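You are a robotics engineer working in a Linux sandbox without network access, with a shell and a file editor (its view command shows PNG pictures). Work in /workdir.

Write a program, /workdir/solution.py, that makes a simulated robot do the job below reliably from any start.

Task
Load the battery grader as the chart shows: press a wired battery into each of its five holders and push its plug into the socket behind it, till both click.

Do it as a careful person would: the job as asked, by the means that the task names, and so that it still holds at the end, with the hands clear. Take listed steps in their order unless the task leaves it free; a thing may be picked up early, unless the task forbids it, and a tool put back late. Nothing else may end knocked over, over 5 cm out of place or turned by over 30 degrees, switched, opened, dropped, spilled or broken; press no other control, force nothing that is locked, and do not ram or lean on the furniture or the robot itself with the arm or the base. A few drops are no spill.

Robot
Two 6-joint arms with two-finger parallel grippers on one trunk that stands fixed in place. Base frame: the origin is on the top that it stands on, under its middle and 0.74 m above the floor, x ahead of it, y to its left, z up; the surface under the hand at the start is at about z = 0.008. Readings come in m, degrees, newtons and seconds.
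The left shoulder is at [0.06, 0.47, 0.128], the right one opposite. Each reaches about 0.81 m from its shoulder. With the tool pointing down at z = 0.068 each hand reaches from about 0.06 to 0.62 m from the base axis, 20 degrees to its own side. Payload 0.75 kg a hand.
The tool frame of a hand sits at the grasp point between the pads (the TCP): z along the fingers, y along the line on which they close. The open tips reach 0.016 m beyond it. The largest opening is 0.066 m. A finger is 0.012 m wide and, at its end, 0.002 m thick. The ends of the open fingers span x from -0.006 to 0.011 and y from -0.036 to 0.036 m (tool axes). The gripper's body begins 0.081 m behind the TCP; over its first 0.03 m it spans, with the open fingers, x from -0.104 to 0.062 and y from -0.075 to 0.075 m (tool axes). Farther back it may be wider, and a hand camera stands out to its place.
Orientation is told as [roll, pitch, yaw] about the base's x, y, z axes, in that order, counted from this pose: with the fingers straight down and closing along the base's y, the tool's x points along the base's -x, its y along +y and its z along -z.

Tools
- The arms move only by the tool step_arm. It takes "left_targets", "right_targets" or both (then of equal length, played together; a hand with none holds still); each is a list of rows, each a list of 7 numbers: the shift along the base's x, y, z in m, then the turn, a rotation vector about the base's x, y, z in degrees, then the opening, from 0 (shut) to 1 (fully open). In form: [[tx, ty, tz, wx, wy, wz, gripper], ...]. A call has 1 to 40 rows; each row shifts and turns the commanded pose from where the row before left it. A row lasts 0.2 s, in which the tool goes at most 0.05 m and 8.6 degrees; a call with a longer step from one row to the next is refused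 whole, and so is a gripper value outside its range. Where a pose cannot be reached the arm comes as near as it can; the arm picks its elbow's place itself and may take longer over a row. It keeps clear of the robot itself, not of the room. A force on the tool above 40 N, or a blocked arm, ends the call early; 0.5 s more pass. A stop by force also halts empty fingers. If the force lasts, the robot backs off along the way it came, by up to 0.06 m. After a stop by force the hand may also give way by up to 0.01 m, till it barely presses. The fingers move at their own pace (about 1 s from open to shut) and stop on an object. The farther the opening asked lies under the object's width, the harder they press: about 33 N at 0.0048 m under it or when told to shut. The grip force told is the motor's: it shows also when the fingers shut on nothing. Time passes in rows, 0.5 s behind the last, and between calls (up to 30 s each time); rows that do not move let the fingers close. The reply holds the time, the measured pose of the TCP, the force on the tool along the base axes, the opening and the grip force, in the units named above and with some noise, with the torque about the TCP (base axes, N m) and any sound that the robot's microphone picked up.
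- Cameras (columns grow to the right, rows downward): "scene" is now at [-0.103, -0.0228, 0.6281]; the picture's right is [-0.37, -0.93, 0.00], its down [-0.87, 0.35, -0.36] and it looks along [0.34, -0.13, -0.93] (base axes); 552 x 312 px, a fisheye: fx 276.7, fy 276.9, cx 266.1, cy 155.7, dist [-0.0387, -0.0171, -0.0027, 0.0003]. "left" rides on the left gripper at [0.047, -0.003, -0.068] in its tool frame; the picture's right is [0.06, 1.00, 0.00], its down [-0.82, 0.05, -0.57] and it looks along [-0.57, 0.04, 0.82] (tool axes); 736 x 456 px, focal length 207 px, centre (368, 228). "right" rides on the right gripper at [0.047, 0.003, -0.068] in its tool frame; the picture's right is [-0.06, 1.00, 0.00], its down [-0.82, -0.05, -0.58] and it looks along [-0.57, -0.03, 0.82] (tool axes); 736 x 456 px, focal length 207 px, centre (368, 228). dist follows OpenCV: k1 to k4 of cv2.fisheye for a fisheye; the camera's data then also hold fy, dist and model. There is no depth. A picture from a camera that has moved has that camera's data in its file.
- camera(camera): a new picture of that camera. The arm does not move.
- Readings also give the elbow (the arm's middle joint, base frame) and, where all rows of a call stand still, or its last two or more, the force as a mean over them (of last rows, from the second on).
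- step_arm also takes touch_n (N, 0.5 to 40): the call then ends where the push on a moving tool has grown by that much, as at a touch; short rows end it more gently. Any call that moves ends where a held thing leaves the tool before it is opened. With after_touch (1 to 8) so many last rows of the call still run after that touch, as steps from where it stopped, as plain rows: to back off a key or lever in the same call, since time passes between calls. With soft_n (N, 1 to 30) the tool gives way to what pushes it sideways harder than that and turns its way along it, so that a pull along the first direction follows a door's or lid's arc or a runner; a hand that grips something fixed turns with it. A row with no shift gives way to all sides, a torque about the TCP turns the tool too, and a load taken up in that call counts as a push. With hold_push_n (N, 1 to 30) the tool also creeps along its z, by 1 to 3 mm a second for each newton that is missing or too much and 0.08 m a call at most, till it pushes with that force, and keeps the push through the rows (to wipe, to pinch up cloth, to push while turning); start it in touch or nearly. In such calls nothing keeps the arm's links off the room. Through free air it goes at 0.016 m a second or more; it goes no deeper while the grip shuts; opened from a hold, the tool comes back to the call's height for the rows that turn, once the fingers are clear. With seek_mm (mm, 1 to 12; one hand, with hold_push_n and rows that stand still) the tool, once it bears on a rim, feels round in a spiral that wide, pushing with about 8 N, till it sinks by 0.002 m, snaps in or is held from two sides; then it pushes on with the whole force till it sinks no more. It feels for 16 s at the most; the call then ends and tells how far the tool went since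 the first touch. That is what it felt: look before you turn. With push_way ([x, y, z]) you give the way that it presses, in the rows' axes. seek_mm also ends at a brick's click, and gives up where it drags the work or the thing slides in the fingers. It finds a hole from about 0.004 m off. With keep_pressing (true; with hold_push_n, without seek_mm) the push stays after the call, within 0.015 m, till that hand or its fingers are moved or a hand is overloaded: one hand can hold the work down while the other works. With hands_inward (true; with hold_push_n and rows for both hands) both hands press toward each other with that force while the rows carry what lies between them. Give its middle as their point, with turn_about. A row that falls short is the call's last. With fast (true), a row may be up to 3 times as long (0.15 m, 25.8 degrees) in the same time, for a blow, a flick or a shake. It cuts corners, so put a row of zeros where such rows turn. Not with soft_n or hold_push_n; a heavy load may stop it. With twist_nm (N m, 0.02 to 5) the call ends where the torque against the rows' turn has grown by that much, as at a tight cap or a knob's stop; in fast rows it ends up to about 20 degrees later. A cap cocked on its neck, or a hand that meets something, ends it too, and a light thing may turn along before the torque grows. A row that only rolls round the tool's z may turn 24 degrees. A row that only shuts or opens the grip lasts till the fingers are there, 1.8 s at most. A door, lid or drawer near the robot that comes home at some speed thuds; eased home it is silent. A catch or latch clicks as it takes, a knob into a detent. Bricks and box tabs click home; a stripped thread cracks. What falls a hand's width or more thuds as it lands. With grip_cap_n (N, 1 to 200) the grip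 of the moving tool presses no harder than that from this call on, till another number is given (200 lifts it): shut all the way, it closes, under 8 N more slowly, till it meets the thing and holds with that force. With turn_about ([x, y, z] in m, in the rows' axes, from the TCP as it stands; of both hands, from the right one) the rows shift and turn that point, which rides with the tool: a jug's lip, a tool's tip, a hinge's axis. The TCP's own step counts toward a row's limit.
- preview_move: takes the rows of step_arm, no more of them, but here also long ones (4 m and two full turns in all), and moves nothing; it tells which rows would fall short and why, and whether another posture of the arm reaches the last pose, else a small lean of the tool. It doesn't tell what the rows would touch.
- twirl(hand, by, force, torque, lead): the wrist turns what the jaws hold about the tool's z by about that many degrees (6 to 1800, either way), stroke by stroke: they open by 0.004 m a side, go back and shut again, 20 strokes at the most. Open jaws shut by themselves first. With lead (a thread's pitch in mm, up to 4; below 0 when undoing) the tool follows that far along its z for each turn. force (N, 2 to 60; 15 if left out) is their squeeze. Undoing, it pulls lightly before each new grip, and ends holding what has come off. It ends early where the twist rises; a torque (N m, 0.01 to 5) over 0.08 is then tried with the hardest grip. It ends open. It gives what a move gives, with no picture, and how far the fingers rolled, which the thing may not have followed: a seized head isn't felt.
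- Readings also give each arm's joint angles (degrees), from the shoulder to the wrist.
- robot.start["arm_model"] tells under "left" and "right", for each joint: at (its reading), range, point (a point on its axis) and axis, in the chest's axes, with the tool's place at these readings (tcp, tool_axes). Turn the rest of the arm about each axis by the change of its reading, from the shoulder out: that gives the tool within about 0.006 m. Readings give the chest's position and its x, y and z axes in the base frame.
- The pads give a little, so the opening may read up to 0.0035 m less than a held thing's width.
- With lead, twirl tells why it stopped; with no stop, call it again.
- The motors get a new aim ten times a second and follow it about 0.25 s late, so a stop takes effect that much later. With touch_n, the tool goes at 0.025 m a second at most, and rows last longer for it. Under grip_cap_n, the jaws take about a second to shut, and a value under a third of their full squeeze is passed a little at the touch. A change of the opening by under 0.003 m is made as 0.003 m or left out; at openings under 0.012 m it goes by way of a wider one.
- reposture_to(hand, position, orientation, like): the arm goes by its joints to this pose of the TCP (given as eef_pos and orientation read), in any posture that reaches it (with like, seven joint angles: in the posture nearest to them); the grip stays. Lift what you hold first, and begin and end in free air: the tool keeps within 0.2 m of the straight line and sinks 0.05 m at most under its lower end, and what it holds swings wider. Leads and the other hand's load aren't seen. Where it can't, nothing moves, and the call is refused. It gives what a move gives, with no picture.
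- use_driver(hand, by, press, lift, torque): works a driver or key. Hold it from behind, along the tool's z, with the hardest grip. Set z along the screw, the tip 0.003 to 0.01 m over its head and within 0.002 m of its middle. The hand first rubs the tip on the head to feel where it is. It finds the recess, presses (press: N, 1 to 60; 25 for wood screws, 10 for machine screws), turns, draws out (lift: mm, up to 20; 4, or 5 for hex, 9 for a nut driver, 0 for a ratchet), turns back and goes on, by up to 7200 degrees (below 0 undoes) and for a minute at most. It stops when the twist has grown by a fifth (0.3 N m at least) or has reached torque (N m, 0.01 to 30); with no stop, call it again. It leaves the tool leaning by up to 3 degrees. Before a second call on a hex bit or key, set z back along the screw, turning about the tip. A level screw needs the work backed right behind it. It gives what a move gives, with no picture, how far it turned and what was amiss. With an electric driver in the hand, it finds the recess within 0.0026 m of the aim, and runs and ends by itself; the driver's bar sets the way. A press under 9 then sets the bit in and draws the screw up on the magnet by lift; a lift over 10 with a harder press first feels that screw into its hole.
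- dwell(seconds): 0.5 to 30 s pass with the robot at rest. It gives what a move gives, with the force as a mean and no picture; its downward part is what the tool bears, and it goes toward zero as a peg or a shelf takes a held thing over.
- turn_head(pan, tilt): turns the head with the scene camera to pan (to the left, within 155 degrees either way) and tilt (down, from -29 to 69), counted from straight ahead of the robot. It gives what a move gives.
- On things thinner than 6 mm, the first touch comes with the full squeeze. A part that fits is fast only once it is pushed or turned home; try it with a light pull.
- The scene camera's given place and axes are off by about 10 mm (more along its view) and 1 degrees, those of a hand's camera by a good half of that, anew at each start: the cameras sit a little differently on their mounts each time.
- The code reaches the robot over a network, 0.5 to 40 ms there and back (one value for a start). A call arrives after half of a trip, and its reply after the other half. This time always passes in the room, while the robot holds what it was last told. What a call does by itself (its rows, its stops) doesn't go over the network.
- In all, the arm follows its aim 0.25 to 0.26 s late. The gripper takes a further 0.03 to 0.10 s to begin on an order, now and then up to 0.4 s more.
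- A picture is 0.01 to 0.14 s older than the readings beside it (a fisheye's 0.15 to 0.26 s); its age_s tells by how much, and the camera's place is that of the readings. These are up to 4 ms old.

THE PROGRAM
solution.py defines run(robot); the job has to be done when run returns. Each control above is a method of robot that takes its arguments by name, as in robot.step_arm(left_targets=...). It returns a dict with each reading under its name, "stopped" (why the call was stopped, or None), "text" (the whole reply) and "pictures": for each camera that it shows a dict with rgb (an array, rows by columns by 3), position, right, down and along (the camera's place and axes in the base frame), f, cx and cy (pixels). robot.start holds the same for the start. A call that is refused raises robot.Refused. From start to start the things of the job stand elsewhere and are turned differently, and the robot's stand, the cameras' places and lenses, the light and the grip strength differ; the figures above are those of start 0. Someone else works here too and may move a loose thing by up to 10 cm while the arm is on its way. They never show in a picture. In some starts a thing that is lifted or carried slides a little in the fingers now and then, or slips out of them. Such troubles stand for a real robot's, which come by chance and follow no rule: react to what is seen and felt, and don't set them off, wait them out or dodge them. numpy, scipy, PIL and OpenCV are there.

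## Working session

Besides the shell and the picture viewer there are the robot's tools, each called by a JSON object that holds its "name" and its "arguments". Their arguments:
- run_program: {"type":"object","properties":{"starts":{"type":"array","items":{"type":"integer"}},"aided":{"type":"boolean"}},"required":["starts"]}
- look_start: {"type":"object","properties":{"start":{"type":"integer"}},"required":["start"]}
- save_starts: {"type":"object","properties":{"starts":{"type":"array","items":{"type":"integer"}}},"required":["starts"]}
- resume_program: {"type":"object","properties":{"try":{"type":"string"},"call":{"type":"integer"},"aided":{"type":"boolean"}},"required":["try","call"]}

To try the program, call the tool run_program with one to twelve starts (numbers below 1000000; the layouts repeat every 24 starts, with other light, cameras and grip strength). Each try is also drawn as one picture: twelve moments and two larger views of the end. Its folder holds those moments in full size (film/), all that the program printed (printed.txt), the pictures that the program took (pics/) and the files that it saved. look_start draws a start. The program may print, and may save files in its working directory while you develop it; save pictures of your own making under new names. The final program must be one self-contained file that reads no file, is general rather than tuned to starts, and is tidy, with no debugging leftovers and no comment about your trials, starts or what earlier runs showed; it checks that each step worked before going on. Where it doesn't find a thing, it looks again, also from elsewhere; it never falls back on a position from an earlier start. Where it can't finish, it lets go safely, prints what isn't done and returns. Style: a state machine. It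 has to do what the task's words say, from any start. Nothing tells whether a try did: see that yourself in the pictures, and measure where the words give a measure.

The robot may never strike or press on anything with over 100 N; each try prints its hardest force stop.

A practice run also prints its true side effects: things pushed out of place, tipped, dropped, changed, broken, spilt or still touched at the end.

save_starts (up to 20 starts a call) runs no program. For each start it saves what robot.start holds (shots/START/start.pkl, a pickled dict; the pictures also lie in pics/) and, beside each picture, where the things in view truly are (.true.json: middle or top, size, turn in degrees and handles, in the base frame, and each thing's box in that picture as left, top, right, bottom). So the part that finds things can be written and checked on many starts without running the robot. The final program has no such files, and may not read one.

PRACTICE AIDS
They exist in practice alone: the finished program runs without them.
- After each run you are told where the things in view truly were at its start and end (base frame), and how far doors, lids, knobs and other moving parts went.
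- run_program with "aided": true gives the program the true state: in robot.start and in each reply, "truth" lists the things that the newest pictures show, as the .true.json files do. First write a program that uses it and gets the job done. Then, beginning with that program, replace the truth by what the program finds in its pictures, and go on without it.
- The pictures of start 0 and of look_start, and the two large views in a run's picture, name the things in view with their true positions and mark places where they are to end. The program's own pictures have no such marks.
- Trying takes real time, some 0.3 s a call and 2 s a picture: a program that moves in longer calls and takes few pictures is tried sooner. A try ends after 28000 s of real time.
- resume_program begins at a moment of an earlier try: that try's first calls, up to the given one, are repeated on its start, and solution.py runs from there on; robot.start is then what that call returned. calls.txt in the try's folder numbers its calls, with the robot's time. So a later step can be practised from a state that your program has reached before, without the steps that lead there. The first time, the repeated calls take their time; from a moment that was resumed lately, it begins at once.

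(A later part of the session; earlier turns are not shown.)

```bash
cd /workdir && ls . src dev runs && cat src/a_head.py src/b_vision.py
```

```text
.:
__pycache__
dev
dump.py
pics
runs
shots
solution.py
src
start0

dev:
base.py
e1.py
e2.py
e3.py
e4.py
e5.py
e6.py
e7.py
e8.py
e9.py
fit0.py
fit1.py
fit2.py
fit3.py
geo.py
lib.py
mk.sh
mont.py
p1.py
p2.py
sim_settle.py
t1.py
t2.py
t3.py
x_common.py

runs:
002_start1
004_start0
005_start7
006_start0
007_start0
008_start3
009_start21
010_start1
011_start1
012_start1
013_start1
014_start1
015_start1
016_start1

src:
a_head.py
b_vision.py
c_arm.py
"""Load the battery grader: a battery into each holder, its plug into the socket behind.

Lengths are in metres and angles in radians unless a name says otherwise. "World" is the
grader's frame: its origin lies on the bench under the middle holder, x points to the sockets.
"""
import re

import cv2
import numpy as np
from scipy import ndimage
from scipy.spatial.transform import Rotation

DEG = np.pi / 180
MM = 0.001

# The grader.
CHANNEL_Y = 0.066 * np.arange(2, -3, -1)
PLATE_Z = 0.008
HOLDER_HALF = (0.0378, 0.0138)
HOLDER_Z = 0.011
PANEL_X = 0.1247
SOCKET_Z = 0.0335
MARK_HALF = (0.01365, 0.0101)
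HOLE_HALF = (0.0048, 0.0029)

# A wired battery. The x axes of battery and plug point away from the battery's free end.
CELL_HALF = 0.0325
CELL_R = 0.009

# The fingers, in the tool frame: the middle of their end edges, and their largest opening.
TIP = np.array([0.0035, 0.0, 0.016])
FULL_OPENING = 0.066


# ---------------------------------------------------------------------------- geometry

def rot(vector):
    """Rotation matrix of a rotation vector."""
    return cv2.Rodrigues(np.asarray(vector, float))[0]


def rotvec(matrix):
    return Rotation.from_matrix(matrix[:3, :3]).as_rotvec()


def pose(turn=None, place=(0, 0, 0)):
    out = np.eye(4)
    if turn is not None:
        out[:3, :3] = turn
    out[:3, 3] = place
    return out


def inv(frame):
    return pose(frame[:3, :3].T, -frame[:3, :3].T @ frame[:3, 3])


def apply(frame, points):
    return np.asarray(points, float) @ frame[:3, :3].T + frame[:3, 3]


def shifted(frame, x=0.0, y=0.0, z=0.0):
    return pose(frame[:3, :3], frame[:3, 3] + (x, y, z))


def nudged(frame, step):
    """The frame turned about its origin by step[:3] and shifted by step[3:], in outer axes."""
    return pose(rot(step[:3]) @ frame[:3, :3], frame[:3, 3] + step[3:])


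def between(start, end):
    """The step that nudges start into end."""
    return np.r_[rotvec(end[:3, :3] @ start[:3, :3].T), end[:3, 3] - start[:3, 3]]


def flat_pose(place, yaw):
    return pose(rot((0, 0, yaw)), place)


def heading(frame):
    return np.arctan2(frame[1, 0], frame[0, 0])


def wrap(angle):
    return (angle + np.pi) % (2 * np.pi) - np.pi


def unit(vectors):
    return vectors / np.maximum(np.linalg.norm(vectors, axis=-1, keepdims=True), 1e-12)


def tip_pose(place, yaw=0.0, tilt=0.0, roll=0.0):
    """Tool pose with the fingertips at place, facing along yaw, the fingers tilted forward."""
    turn = rot((0, 0, yaw)) @ rot((roll, 0, 0)) @ rot((0, -tilt, 0)) @ np.diag([-1.0, 1.0, -1.0])
    return pose(turn, np.asarray(place, float) - turn @ TIP)


# ---------------------------------------------------------------------------- pictures

class View:
    """A picture with its lens, and the colour layers that the edge fits use."""

    def __init__(self, picture):
        self.rgb = np.asarray(picture["rgb"], np.float32)
        self.focal = np.array([picture["f"], picture.get("fy", picture["f"])])
        self.centre = np.array([picture["cx"], picture["cy"]]) - 0.5
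        self.fisheye = picture.get("dist") if picture.get("model") == "fisheye" else None
        axes = np.stack([picture[name] for name in ("right", "down", "along")], axis=1)
        self.told = pose(Rotation.from_matrix(axes).as_matrix(), picture["position"])
        self.camera = None
        self.smooth = cv2.GaussianBlur(self.rgb, (0, 0), 0.7)

    def pixels(self, points):
        """Where points of the camera's frame show in the picture."""
        flat = points[..., :2] / np.maximum(points[..., 2:], 1e-4)
        if self.fisheye is not None:
            radius = np.maximum(np.linalg.norm(flat, axis=-1, keepdims=True), 1e-9)
            angle = np.arctan(radius)
            bend = 1 + sum(k * angle ** (2 * i + 2) for i, k in enumerate(self.fisheye))
            flat = flat * angle * bend / radius
        return flat * self.focal + self.centre

    def colours(self, pixels):
        """The colours at a grid of pixel positions; black outside of the picture."""
        grid = np.clip(pixels, -9, 9999).astype(np.float32)
        return cv2.remap(self.smooth, grid[..., 0], grid[..., 1], cv2.INTER_LINEAR)

    def contains(self, pixels, margin=3):
        size = np.array(self.rgb.shape[1::-1])
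        return np.all((pixels > margin) & (pixels < size - 1 - margin), axis=-1)

    def plan(self, middle, half, height, step):
        """The level plane at that height as seen from above, and the place of each pixel."""
        xs, ys = (m + np.arange(-h, h + step / 2, step) for m, h in zip(middle, half))
        places = np.stack(np.meshgrid(xs, ys, indexing="ij"), axis=-1)
        points = np.dstack([places, np.full(places.shape[:2], height)])
        return self.colours(self.pixels(apply(inv(self.camera), points))), places


def grey(rgb):
    return rgb.mean(axis=-1)


def blueness(rgb):
    return (rgb[..., 2] - rgb[..., 0]) / (grey(rgb) + 20)


def yellowness(rgb):
    return ((rgb[..., 0] + rgb[..., 1]) / 2 - rgb[..., 2]) / (grey(rgb) + 20)


def redness(rgb):
    return (rgb[..., 0] - rgb[..., 1]) / (grey(rgb) + 20)


# Kinds of edges: colour weights that rise outward, and a test of the colours inside and outside.
DARK, YELLOW, BLUE, WHITE = range(4)
EDGE_WEIGHTS = np.array([[1 / 3, 1 / 3, 1 / 3], [-0.5, -0.5, 1], [1, 0, -1], [-0.2, -0.3, -0.5]])
EDGE_TESTS = (
    lambda inside, outside: (grey(inside) < 0.7 * grey(outside)) & (blueness(inside) < 0.35),
    lambda inside, outside: (yellowness(inside) > 0.4) & (grey(outside) > 0.7 * grey(inside)),
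    lambda inside, outside: (blueness(inside) > 0.4) & (blueness(outside) < 0.6 * blueness(inside)),
    lambda inside, outside: grey(inside) > grey(outside) + 4,
)


def sampled(segments):
    """Edge points with direction, outward side and kind, from (from, to, outward, kind, count)."""
    rows = [np.r_[np.add(a, t * np.subtract(b, a)), np.subtract(b, a), outward, kind]
            for a, b, outward, kind, count in segments for t in (np.arange(count) + 0.5) / count]
    return np.array(rows)


def find_edges(view, edges, seen, reach):
    """Look across each edge point for its edge: which were found, where, and the normals."""
    points = apply(seen, edges[:, :3])
    here = view.pixels(points)
    along, outward = (view.pixels(points + 1e-4 * unit(edges[:, i:i + 3]) @ seen[:3, :3].T) - here
                      for i in (3, 6))
    along = unit(along)
    normal = along[:, ::-1] * (1, -1)
    normal *= np.where(np.sum(normal * outward, axis=1) < 0, -1, 1)[:, None]
    kind = edges[:, 9].astype(int)
    offsets = np.arange(-reach - 2.5, reach + 2.6, 0.5)
    line = here[:, None] + normal[:, None] * offsets[:, None]
    strips = [view.colours(line + side * along[:, None]) for side in (-1, 0, 1)]
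    colours = sum(strips) / 3
    level = np.einsum("nkc,nc->nk", colours, EDGE_WEIGHTS[kind])
    rise = level[:, 2:] - level[:, :-2]
    before, peak, after = rise[:, 3:-5], rise[:, 4:-4], rise[:, 5:-3]
    crosswise = np.einsum("nkc,nc->nk", strips[2] - strips[0], EDGE_WEIGHTS[kind])[:, 5:-5] / 2
    good = (peak >= before) & (peak > after) & (peak > 2.5) & (np.abs(crosswise) < 0.6 * peak + 1)
    for index, test in enumerate(EDGE_TESTS):
        rows = kind == index
        good[rows] &= test(colours[rows, 1:-9], colours[rows, 9:-1])
    best = np.argmax(good * peak / (1 + (offsets[5:-5] / reach) ** 2), axis=1)
    pick = np.arange(len(best)), best
    bend = np.minimum(before[pick] - 2 * peak[pick] + after[pick], -1e-6)
    offset = offsets[5:-5][best] + np.clip(0.25 * (before[pick] - after[pick]) / bend, -0.5, 0.5)
    found = good[pick] & (points[:, 2] > 0.015) & view.contains(here, reach / 2 + 3)
    return found, here + normal * offset[:, None], normal


class Fit:
    """A model laid onto its edges in a picture.

    The model's frame is given in a reference frame, in which the camera stands at `camera`.
    `spread` holds the doubt of the guess, as standard deviations of a nudge in the model's axes.
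    """

    def __init__(self, view, outline, camera, guess, spread, reaches, pivot=(0, 0, 0)):
        start = inv(camera) @ guess
        prior = np.diag(1 / np.square(spread))
        step = np.zeros(6)
        for reach in reaches:
            seen = start @ self._motion(step, pivot)
            edges = outline(inv(seen)[:3, 3])
            found, target, normal = find_edges(view, edges, seen, reach)
            points, target, normal = edges[found, :3], target[found], normal[found]
            scale = max(reach / 5, 0.4)
            for _ in range(4):
                seen = start @ self._motion(step, pivot)
                local = apply(seen, points)
                miss = np.sum((view.pixels(local) - target) * normal, axis=1)
                lateral = normal * view.focal / local[:, 2:]
                depth = -np.sum(lateral * local[:, :2], axis=1) / local[:, 2]
                slope = np.c_[lateral, depth] @ seen[:3, :3]
                jacobian = np.c_[np.cross(points - pivot, slope), slope]
                weight = 1 / (1 + (miss / scale) ** 2) / (1.5 * scale) ** 2
                self.information = jacobian.T @ (jacobian * weight[:, None]) + prior
                step -= np.linalg.solve(self.information, jacobian.T @ (weight * miss) + prior @ step)
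        self.step = step
        self.pose = guess @ self._motion(step, pivot)
        self.matched = edges[found][np.abs(miss) < 0.8]
        self.count = len(self.matched)
        self.doubt = np.sqrt(np.diag(np.linalg.inv(self.information)))

    @staticmethod
    def _motion(step, pivot):
        turn = rot(step[:3])
        return pose(turn, pivot + step[3:] - turn @ pivot)


def grader_outline(eye):
    """The outlines of the holders' bases, of the sockets' yellow marks and of their holes."""
    half_x, half_y = HOLDER_HALF
    segments = []
    for y in CHANNEL_Y:
        for side in (1, -1):
            edge = y + side * half_y
            z = PLATE_Z if side * (eye[1] - edge) > 0 else HOLDER_Z
            segments.append(((-0.018, edge, z), (0.018, edge, z), (0, side, 0), DARK, 7))
            end = side * half_x
            if side * (eye[0] - end) > 0:
                segments.append(((end, y - 0.011, PLATE_Z), (end, y + 0.011, PLATE_Z), (side, 0, 0), DARK, 6))
            for (wide, high), kind, count in ((MARK_HALF, YELLOW, 5), (HOLE_HALF, DARK, 2)):
                for sense in (np.array([0, 1, 0]), np.array([0, 0, 1])):
                    middle = np.array([PANEL_X, y, SOCKET_Z]) + side * sense * (0, wide, high)
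                    run = 0.75 * (1 - sense) * (0, wide, high)
                    segments.append((middle - run, middle + run, side * sense, kind, count))
    return sampled(segments)


def finger_outline(width):
    """The outlines of both fingers' ends at that opening, in the tool frame."""
    far, near = np.array([-1.4, -0.2, 16.2]), np.array([8.5, -0.2, 16.0])
    lines = ((far, (-13.0, 3.0, -14.3), (0, -1, 0), 12), (far, near, (0, -1, 0), 6),
             ((8.5, 1.4, 16.0), (12.9, 9.9, -4.2), (1, 1, 0), 10))
    segments = []
    for mirror in (np.array([1, 1, 1]), np.array([1, -1, 1])):
        for a, b, outward, count in lines:
            a, b = ((np.multiply(p, MM) + (0, width / 2, 0)) * mirror for p in (a, b))
            segments.append((a + 0.12 * (b - a), b - 0.12 * (b - a), outward * mirror, DARK, count))
    edges = sampled(segments)
    return lambda eye: edges


def cell_outline(eye):
    """The outline of a battery as seen from eye."""
    toward = np.arctan2(eye[2], eye[1])
    spread = np.arccos(min(CELL_R / np.hypot(eye[1], eye[2]), 0.99))
    axis = np.array([1.0, 0, 0])
    segments = []
    for side in (1, -1):
        angle = toward + side * spread
        out = np.array([0, np.cos(angle), np.sin(angle)])
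        segments.append((CELL_R * out - 0.029 * axis, CELL_R * out + 0.029 * axis, out, BLUE, 20))
        facing = side * eye[0] > CELL_HALF
        for angle in toward + np.pi * facing + np.linspace(-1, 1, 9):
            out = np.array([0, np.cos(angle), np.sin(angle)])
            rim = (CELL_R - 0.0003) * out + side * (CELL_HALF - 0.0003) * axis
            run = 1e-4 * np.cross(axis, out)
            segments.append((rim - run, rim + run, out if facing else side * axis, BLUE, 1))
    return sampled(segments)


def blobs(mask, places):
    """Middle, direction, length and width of each patch of a plan's mask."""
    labels, count = ndimage.label(mask)
    found = []
    for index, box in enumerate(ndimage.find_objects(labels)):
        points = places[box][labels[box] == index + 1]
        if len(points) > 12:
            values, vectors = np.linalg.eigh(np.cov(points.T))
            width, length = np.sqrt(12 * np.maximum(values, 0))
            found.append((points.mean(axis=0), np.arctan2(vectors[1, 1], vectors[0, 1]), length, width))
    return found


def find_holder_row(view, middle, half):
    """Middle, yaw and apparent scale of the row of five holders in view.camera's frame, or None."""
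    rgb, places = view.plan(middle, half, HOLDER_Z, 1.5 * MM)
    level = grey(rgb)
    dark = (level < 0.55 * ndimage.maximum_filter(ndimage.uniform_filter(level, 5), 25))
    spots = np.array([b[0] for b in blobs(dark & (blueness(rgb) < 0.35), places)
                      if 0.06 < b[2] < 0.105 and 0.02 < b[3] < 0.048]).reshape(-1, 2)
    best = None
    for first in spots:
        for last in spots:
            span = first - last
            scale = np.linalg.norm(span) / np.ptp(CHANNEL_Y)
            if not 0.85 < scale < 1.18 or span[1] < 2 * abs(span[0]):
                continue
            row = last + np.linspace(0, 1, 5)[:, None] * span
            miss = np.linalg.norm(row[:, None] - spots, axis=2).min(axis=1).max()
            beside = view.colours(view.pixels(apply(inv(view.camera), np.c_[
                row - (0.05 * scale, 0), np.full(5, PLATE_Z)])[None]))
            if miss < 0.008 and np.median(grey(beside)) > 50 and (best is None or row[2, 0] < best[0][0]):
                best = row[2], np.arctan2(-span[0], span[1]), scale
    return best


def righted(camera, row):
    """The camera's world pose that puts a row of holders, seen from `camera`, where it belongs."""
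    middle, yaw, scale = row
    world = inv(flat_pose((*middle, HOLDER_Z), yaw)) @ camera
    return pose(world[:3, :3], world[:3, 3] / scale + (0, 0, HOLDER_Z))
```

```bash
cd /workdir && cat src/c_arm.py && cat dev/mk.sh dev/x_common.py
```

```text
# ---------------------------------------------------------------------------- arms

GRID = np.indices((5, 5, 5)).reshape(3, -1).T - 2.0


class Chain:
    """The kinematics of an arm, in the base frame."""

    def __init__(self, model, chest):
        self.used = [i for i, (low, high) in enumerate(model["range"]) if high > low]
        self.axes = unit(np.array(model["axis"])[self.used]) @ chest[:3, :3].T
        self.points = apply(chest, np.array(model["point"])[self.used])
        self.zero = np.array(model["at"])[self.used] * DEG
        self.limits = np.array(model["range"])[self.used] * DEG
        turn = Rotation.from_matrix(np.array(model["tool_axes"]).T).as_matrix()
        self.tool = chest @ pose(turn, model["tcp"])
        self.shoulder = self.points[1]
        self.wrist = apply(inv(self.tool), self.points[4])
        self.length = np.linalg.norm(np.diff(self.points[[1, 2, 4]], axis=0), axis=1).sum()

    def forward(self, joints, point=None):
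        """The tool's pose, and how each joint nudges it (or a point of it)."""
        frame, axes, points = np.eye(4), [], []
        for axis, place, angle in zip(self.axes, self.points, joints - self.zero):
            axes.append(frame[:3, :3] @ axis)
            points.append(apply(frame, place))
            turn = rot(axis * angle)
            frame = frame @ pose(turn, place - turn @ place)
        frame = frame @ self.tool
        point = frame[:3, 3] if point is None else apply(frame, point)
        return frame, np.hstack([axes, np.cross(axes, point - np.array(points))]).T

    def inverse(self, target, joints):
        """The joint angles for a tool pose in the posture of `joints`, or None."""
        for _ in range(30):
            frame, jacobian = self.forward(joints)
            miss = between(frame, target)
            if np.abs(miss).max() < 2e-5:
                return joints
            step = np.linalg.solve(jacobian.T @ jacobian + 1e-6 * np.eye(6), jacobian.T @ miss)
            joints = joints + step / max(1, np.abs(step).max() / 0.4)
        return None

    def solve(self, target):
        """The joint angles for a tool pose in the arm's usual posture, or None."""
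        if self.stretch(target) > 1:
            return None
        joints = self.zero.copy()
        was, goal = (apply(frame, self.wrist) - self.points[0] for frame in (self.tool, target))
        joints[0] += wrap(np.arctan2(goal[1], goal[0]) - np.arctan2(was[1], was[0])) * self.axes[0][2]
        frame, jacobian = self.forward(joints)
        was, goal = frame[:, 1], target[:, 1]
        joints[5] += (np.arctan2(goal[1], goal[0]) - np.arctan2(was[1], was[0])) * np.sign(jacobian[2, 5])
        joints = self.inverse(target, wrap(joints))
        return None if joints is None else wrap(joints)

    def stretch(self, frame):
        """How much of the arm's length the tool pose takes."""
        return np.linalg.norm(apply(frame, self.wrist) - self.shoulder) / self.length

    def allows(self, joints, margin=3 * DEG):
        return bool(np.all((joints > self.limits[:, 0] + margin) & (joints < self.limits[:, 1] - margin)))


class Slack:
    """How far each joint rests behind its aim: its sag, plus or minus its friction. A Kalman filter."""

    def __init__(self):
        self.state = np.c_[np.zeros(6), (0.28, 0.6, 0.42, 0.2, 0.12, 0.15)] * DEG
        self.doubt = np.tile(np.diag(np.square((1.0 * DEG, 0.1 * DEG))), (6, 1, 1))

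    def lead(self, way):
        return self.state[:, 0] + way * self.state[:, 1]

    def rest(self, joints, aims):
        """Where the joints come to rest for each of these aims, for a few likely frictions."""
        friction = self.state[:, 1] + np.array([-0.07, 0, 0.07])[:, None, None] * DEG
        return np.clip(joints, aims - self.state[:, 0] - friction, aims - self.state[:, 0] + friction)

    def learn(self, lag, moved, travel):
        """Take in the lag after a move in free air; `travel` is the largest turn of a joint."""
        self.doubt += np.diag(np.square((0.02 * DEG + 0.05 * travel, 0.01 * DEG + 0.002 * min(travel, 0.4))))
        for joint, (sag, friction) in enumerate(self.state):
            stuck = abs(moved[joint]) < 0.025 * DEG
            slope = np.array([1, np.sign(lag[joint] - sag if stuck else moved[joint])])
            surprise = lag[joint] + stuck * slope[1] * 0.1 * DEG - slope @ (sag, friction)
            if stuck and surprise * slope[1] < 0:
                continue
            spread = self.doubt[joint] @ slope
            gain = spread / (slope @ spread + (0.12 * DEG) ** 2)
            self.state[joint] += gain * surprise
            self.doubt[joint] -= np.outer(gain, spread)
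        self.state[:, 1] = np.clip(self.state[:, 1], 0.08 * DEG, 1.3 * DEG)


class Hand:
    """An arm with its gripper and camera, moved and read in the world frame.

    The readings are off by the joints' zero errors and by the camera's mount. These and the
    robot's place are estimated from every picture of the grader, by a Kalman filter.
    """

    def __init__(self, robot, side):
        self.robot, self.side, self.reply = robot, side, robot.start
        start = robot.start
        chest = pose(Rotation.from_matrix(np.array(start["chest axes"]).T).as_matrix(), start["chest position"])
        self.chain = Chain(start["arm_model"][side], chest)
        self.command, self.opening = self.reading(), FULL_OPENING
        self.mount = inv(self.reading()) @ View(start["pictures"][side]).told
        self.stand = np.eye(4)
        self.zeros = np.zeros(6)
        self.trim = np.eye(4)
        self.doubt = np.diag(np.square(np.r_[np.array([0.5, 0.5, 0.6, 2.5, 2.5, 3.0]) * DEG,
                                             3 * DEG, 0.03, 0.03, 1 * MM, [0.5 * DEG] * 3]))
        self.slack = Slack()
        self.sounds = []
        self.misses = []

    # Readings.

    def value(self, name):
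        return self.reply[f"{self.side}_{name}"]

    def reading(self):
        turn = Rotation.from_euler("xyz", self.value("orientation"), degrees=True).as_matrix()
        return pose(turn @ np.diag([-1.0, 1.0, -1.0]), self.value("eef_pos"))

    def joints(self):
        """The joint angles, to the finer steps of the tool's reading."""
        coarse = np.array(self.value("joint angles"))[self.chain.used] * DEG
        frame, jacobian = self.chain.forward(coarse)
        weights = np.array([1 / (0.1 * DEG)] * 3 + [1 / (0.15 * MM)] * 3)
        rows = np.vstack([jacobian * weights[:, None], np.eye(6) / (0.1 * DEG)])
        miss = np.r_[between(frame, self.reading()) * weights, np.zeros(6)]
        return coarse + np.linalg.lstsq(rows, miss, rcond=None)[0]

    def force(self):
        return self.stand[:3, :3] @ self.value("force")

    def tool(self):
        """Where the tool truly is."""
        return self.stand @ self.chain.forward(self.joints() + self.zeros)[0] @ self.trim

    def tip(self):
        return apply(self.tool(), TIP)

    def joints_for(self, target):
        """The joint readings at which the tool truly is at target, or None."""
        joints = self.chain.solve(inv(self.stand) @ target @ inv(self.trim))
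        if joints is None or not self.chain.allows(joints - self.zeros):
            return None
        return joints - self.zeros

    def stretch(self, target):
        return self.chain.stretch(inv(self.stand) @ target @ inv(self.trim))

    # Pictures.

    def look(self):
        view = View(self.robot.camera(camera=self.side)["pictures"][self.side])
        view.camera = self.tool() @ self.mount
        return view

    def find_mount(self, view):
        """Find the camera's place on the hand from the open fingers. True if that worked."""
        outline = finger_outline(self.value("width"))
        spread = [0.5 * DEG] * 3 + [0.008] * 3
        shifts = 0.007 * (np.indices((3, 3, 3)).reshape(3, -1).T - 1)
        fits = [Fit(view, outline, self.mount, pose(None, shift), spread, (16, 8, 4, 2, 2), TIP)
                for shift in shifts]
        best = max(fits, key=lambda fit: fit.count)
        if best.count >= 46:
            self.mount = inv(best.pose) @ self.mount
        return best.count >= 46

    def find_grader(self, view, guess=None, reaches=(6, 3, 2)):
        """Correct the hand's pose by the grader in a picture. True if it was seen well enough."""
        camera = view.camera if guess is None else guess
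        spread = np.r_[[1 * DEG] * 3, [3 * MM] * 3] * (1 if guess is None else 4)
        fit = Fit(view, grader_outline, camera, np.eye(4), spread, reaches, camera[:3, 3])
        self.last_fit = fit
        if fit.count < 25:
            return False
        view.camera = inv(fit.pose) @ camera
        self._learn(view.camera, np.linalg.inv(fit.information))
        return True

    def _learn(self, camera, noise):
        joints = self.joints()
        noise = noise + np.diag(np.square([0.25 * DEG] * 3 + [0.8 * MM] * 3))
        self.trim = np.eye(4)
        turn = self.stand[:3, :3]
        frame, jacobian = self.chain.forward(joints + self.zeros, self.mount[:3, 3])
        tool = self.stand @ frame
        expected = tool @ self.mount
        slopes = np.zeros((6, 13))
        slopes[:, :6] = np.vstack([turn @ jacobian[:3], turn @ jacobian[3:]])
        slopes[:, 6] = np.r_[0, 0, 1, np.cross((0, 0, 1), expected[:3, 3] - self.stand[:3, 3])]
        slopes[3:, 7:10] = np.eye(3)
        lever = expected[:3, 3] - apply(tool, TIP)
        slopes[:, 10:] = np.vstack([tool[:3, :3], np.cross(tool[:3, :3].T, lever).T])
        gain = self.doubt @ slopes.T @ np.linalg.inv(slopes @ self.doubt @ slopes.T + noise)
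        self.surprise = between(expected, camera)
        change = gain @ self.surprise
        self.doubt = self.doubt - gain @ slopes @ self.doubt
        self.zeros = self.zeros + change[:6]
        self.stand = nudged(self.stand, np.r_[0, 0, change[6:10]])
        self.mount = pose(rot(change[10:]), TIP - rot(change[10:]) @ TIP) @ self.mount
        self.trim = inv(self.tool()) @ camera @ inv(self.mount)

    # Moves.

    def rows(self, frames, pace):
        """Rows that take the commanded pose through frames, `pace` m a row at the most."""
        rows, last = [], self.command
        grip = float(np.clip(self.opening / FULL_OPENING, 0, 1))
        for frame in frames:
            step = between(last, frame)
            count = int(np.ceil(max(1, np.linalg.norm(step[3:]) / pace, np.linalg.norm(step[:3]) / (8.4 * DEG))))
            rows += [[*map(float, step[3:] / count), *map(float, step[:3] / count / DEG), grip]] * count
            last = frame
        return rows

    def send(self, frames, pace=0.048, **options):
        """Command the tool through base frames. False if it was stopped or fell short."""
        rows = self.rows(frames, pace)
        for first in range(0, len(rows), 40):
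            self.reply = self.robot.step_arm(**{f"{self.side}_targets": rows[first:first + 40]}, **options)
            self.sounds += re.findall(r"heard: (.*)", self.reply["text"])
            if self.reply["stopped"] or "out of reach" in self.reply["text"]:
                self.command = self.reading()
                return False
        self.command = frames[-1]
        return True

    def path(self, targets, pace):
        """Joint readings, a row apart, that lead through world poses; None if one is out of reach."""
        path, last = [], self.joints()
        for target in targets:
            joints = self.joints_for(target)
            if joints is None:
                return None
            frames = [self.chain.forward(last + t * (joints - last))[0] for t in np.linspace(0, 1, 5)]
            steps = np.array([between(a, b) for a, b in zip(frames, frames[1:])])
            count = 4 * max(np.linalg.norm(steps[:, 3:], axis=1).max() / pace,
                            np.linalg.norm(steps[:, :3], axis=1).max() / (7 * DEG))
            path += list(np.linspace(last, joints, int(count) + 2)[1:])
            last = joints
        return path

    def reaches(self, *targets):
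        """Whether the arm can go through these world poses."""
        path = self.path(targets, 0.15)
        if path is None:
            return False
        rows = self.rows([self.chain.forward(joints)[0] for joints in path], 1.0)
        rows = [[*np.sum(rows[i:i + 4], axis=0)[:6].tolist(), rows[i][6]] for i in range(0, len(rows), 4)]
        return "would fall short" not in self.robot.preview_move(**{f"{self.side}_targets": rows})["text"]

    def follow(self, path, push=np.zeros(6), **options):
        """Take the joints along a path, leading each by its lag and by `push`, and come to rest."""
        before = last = self.joints()
        frames, way = [], np.zeros(6)
        for joints in path:
            way = np.where(np.abs(joints - last) > 0.02 * DEG, np.sign(joints - last), way)
            aim = joints + self.slack.lead(way) + push
            frames.append(self.chain.forward(aim)[0])
            last = joints
        if not self.send(frames + frames[-1:] * (1 if len(path) == 1 else 2), **options):
            return False
        if not push.any():
            now = self.joints()
            self.slack.learn(aim - now, now - before if len(path) == 1 else way, np.abs(now - before).max())
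        return True

    def move(self, *targets, pace=0.04, **options):
        """Take the tool through world poses in free air. False if that didn't work."""
        path = self.path(targets, pace)
        return path is not None and self.follow(path, **options)

    def creep(self, target, weights=(1, 1, 1)):
        """Bring the fingertips closer to those of a world pose by a pure shift, which jitters least."""
        before = self.joints()
        aim = self.chain.inverse(self.command, before)
        slopes = self.stand[:3, :3] @ self.chain.forward(before, TIP)[1].reshape(2, 3, 6)
        per_shift = np.linalg.inv(self.chain.forward(before)[1])[:, 3:]
        turn = between(self.tool(), target)[:3]
        miss = apply(target, TIP) - self.tip()
        shift = self.stand[:3, :3].T @ miss
        for size in (4 * MM, 1.5 * MM, 0.5 * MM, 0.15 * MM):
            shifts = shift + size * GRID
            moved = self.slack.rest(before, aim + shifts @ per_shift.T) - before
            cost = (np.sum(((moved @ slopes[1].T - miss) * weights) ** 2, axis=-1)
                    + np.sum((0.03 * (moved @ slopes[0].T - turn)) ** 2, axis=-1)).mean(axis=0)
            shift = shifts[np.argmin(cost)]
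        if not self.send([shifted(self.command, *shift)] * 2):
            return False
        now = self.joints()
        self.slack.learn(aim + per_shift @ shift - now, now - before, np.abs(now - before).max())
        return True

    def settle(self, target, tolerance=0.6 * MM, tries=6):
        """Move to a world pose and correct until the fingertips are there. False if they aren't near."""
        miss = np.inf
        for _ in range(tries):
            if not (self.creep(target) if miss < 3 * MM else self.move(target, pace=0.015)):
                return False
            miss = np.linalg.norm(self.tip() - apply(target, TIP))
            self.misses.append(miss)
            if miss < tolerance:
                break
        return miss < 3 * tolerance

    def grip(self, opening, **options):
        self.opening = opening
        self.send([self.command], **options)
        return self.value("width")

#!/bin/sh
cd /workdir; cat src/a_head.py src/b_vision.py src/c_arm.py "$@" > solution.py; python3 -m py_compile solution.py
import pickle
np.set_printoptions(suppress=True,precision=4,linewidth=170)
class Logged:
    """dev: logs every call"""
    def __init__(s,robot): s.r=robot; s.start=robot.start; s.Refused=robot.Refused; s.log=[]; s.n=0
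    def __getattr__(s,name):
        f=getattr(s.r,name)
        def call(**k):
            out=f(**k); s.n+=1; s.log.append((name,k,{a:b for a,b in out.items() if a!='pictures'})); return out
        return call
def extra(h):
    return [l for l in h.reply['text'].split('\n') if not l.startswith(('left_','right_','chest','head','time_s')) and 'joints allow' not in l]
def show(h,tag=''):
    T=h.tool(); print(tag,h.side,'tip',h.tip(),'rot',rotvec(T[:3,:3]@np.diag([-1.,1,-1]))/DEG,'F',h.force().round(1),'w',h.value('width'),'g',h.value('grasp_force'),'t',h.reply['time_s'],extra(h))
def setup(robot,sides=('left','right')):
    H={s:Hand(robot,s) for s in('left','right')}
    for s,h in H.items(): print('mount',h.find_mount(View(robot.start['pictures'][s])))
    v=View(robot.start['pictures']['scene']); v.camera=v.told
    row=find_holder_row(v,(0.28,0),(0.3,0.4))
    for s,h in H.items():
        h.stand=inv(flat_pose((*row[0],0),row[1]))
    H['right'].move(tip_pose(apply(H['right'].stand,(0.28,-0.47,0.2))))
    for s,h in H.items():
        sg=1 if s=='left' else -1
        if s in sides:
            print(h.move(tip_pose((-0.02,sg*0.12,0.15))))
            w=h.look(); rr=find_holder_row(w,(0,0),(0.12,0.25)); print(rr, h.find_grader(w,righted(w.camera,rr),(8,5,3,2)))
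            for T in (tip_pose((0.02,sg*0.12,0.08),-sg*0.5,0.3),tip_pose((0.0,sg*0.10,0.06),0,0),tip_pose((0.06,sg*0.08,0.06),0,0.6)):
                h.move(T); w=h.look(); print(h.find_grader(w,None,(12,6,3,2)),h.last_fit.count,h.surprise[:3]/DEG,h.surprise[3:]/MM,h.zeros/DEG)
            h.move(shifted(h.tool(),z=0.1))
        h.move(tip_pose(apply(h.stand,(0.28,sg*0.47,0.2))))
    robot.turn_head(pan=0,tilt=68)
    v=View(robot.camera(camera='scene')['pictures']['scene']); v.camera=v.told
    row=find_holder_row(v,(0.28,0),(0.3,0.4)); v.camera=righted(v.camera,row)
    return H,v
def cells_in(view,middle,half,step):
    rgb,places=view.plan(middle,half,CELL_R,step)
    return [b for b in blobs(blueness(rgb)>0.55,places) if 0.04<b[2]<0.1]
def lead_score(v,C):
    s=np.arange(0.037,0.052,0.0005); t=np.arange(-0.004,0.0041,0.0004)
    P=np.stack(np.meshgrid(s,t,[-0.001],indexing='ij'),-1)[:,:,0]
    return np.mean(redness(v.colours(v.pixels(apply(inv(v.camera)@C,P)))).max(axis=1))
def see_cell(h,guess):
    v=h.look(); b=min(cells_in(v,guess[:2,3],(0.12,0.12),MM),key=lambda b:np.linalg.norm(b[0]-guess[:2,3]))
    f=Fit(v,cell_outline,v.camera,flat_pose((*b[0],CELL_R),b[1]),[1e-4,2*DEG,10*DEG,.005,.005,.004],(6,3,2))
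    ends=[f.pose,f.pose@flat_pose((0,0,0),np.pi)]; sc=[lead_score(v,e) for e in ends]; C=ends[np.argmax(sc)]
    print('cell',f.count,C[:3,3],heading(C)/DEG,f.step[1]/DEG,'base',apply(inv(h.stand),C[:3,3]),sc); return C
```

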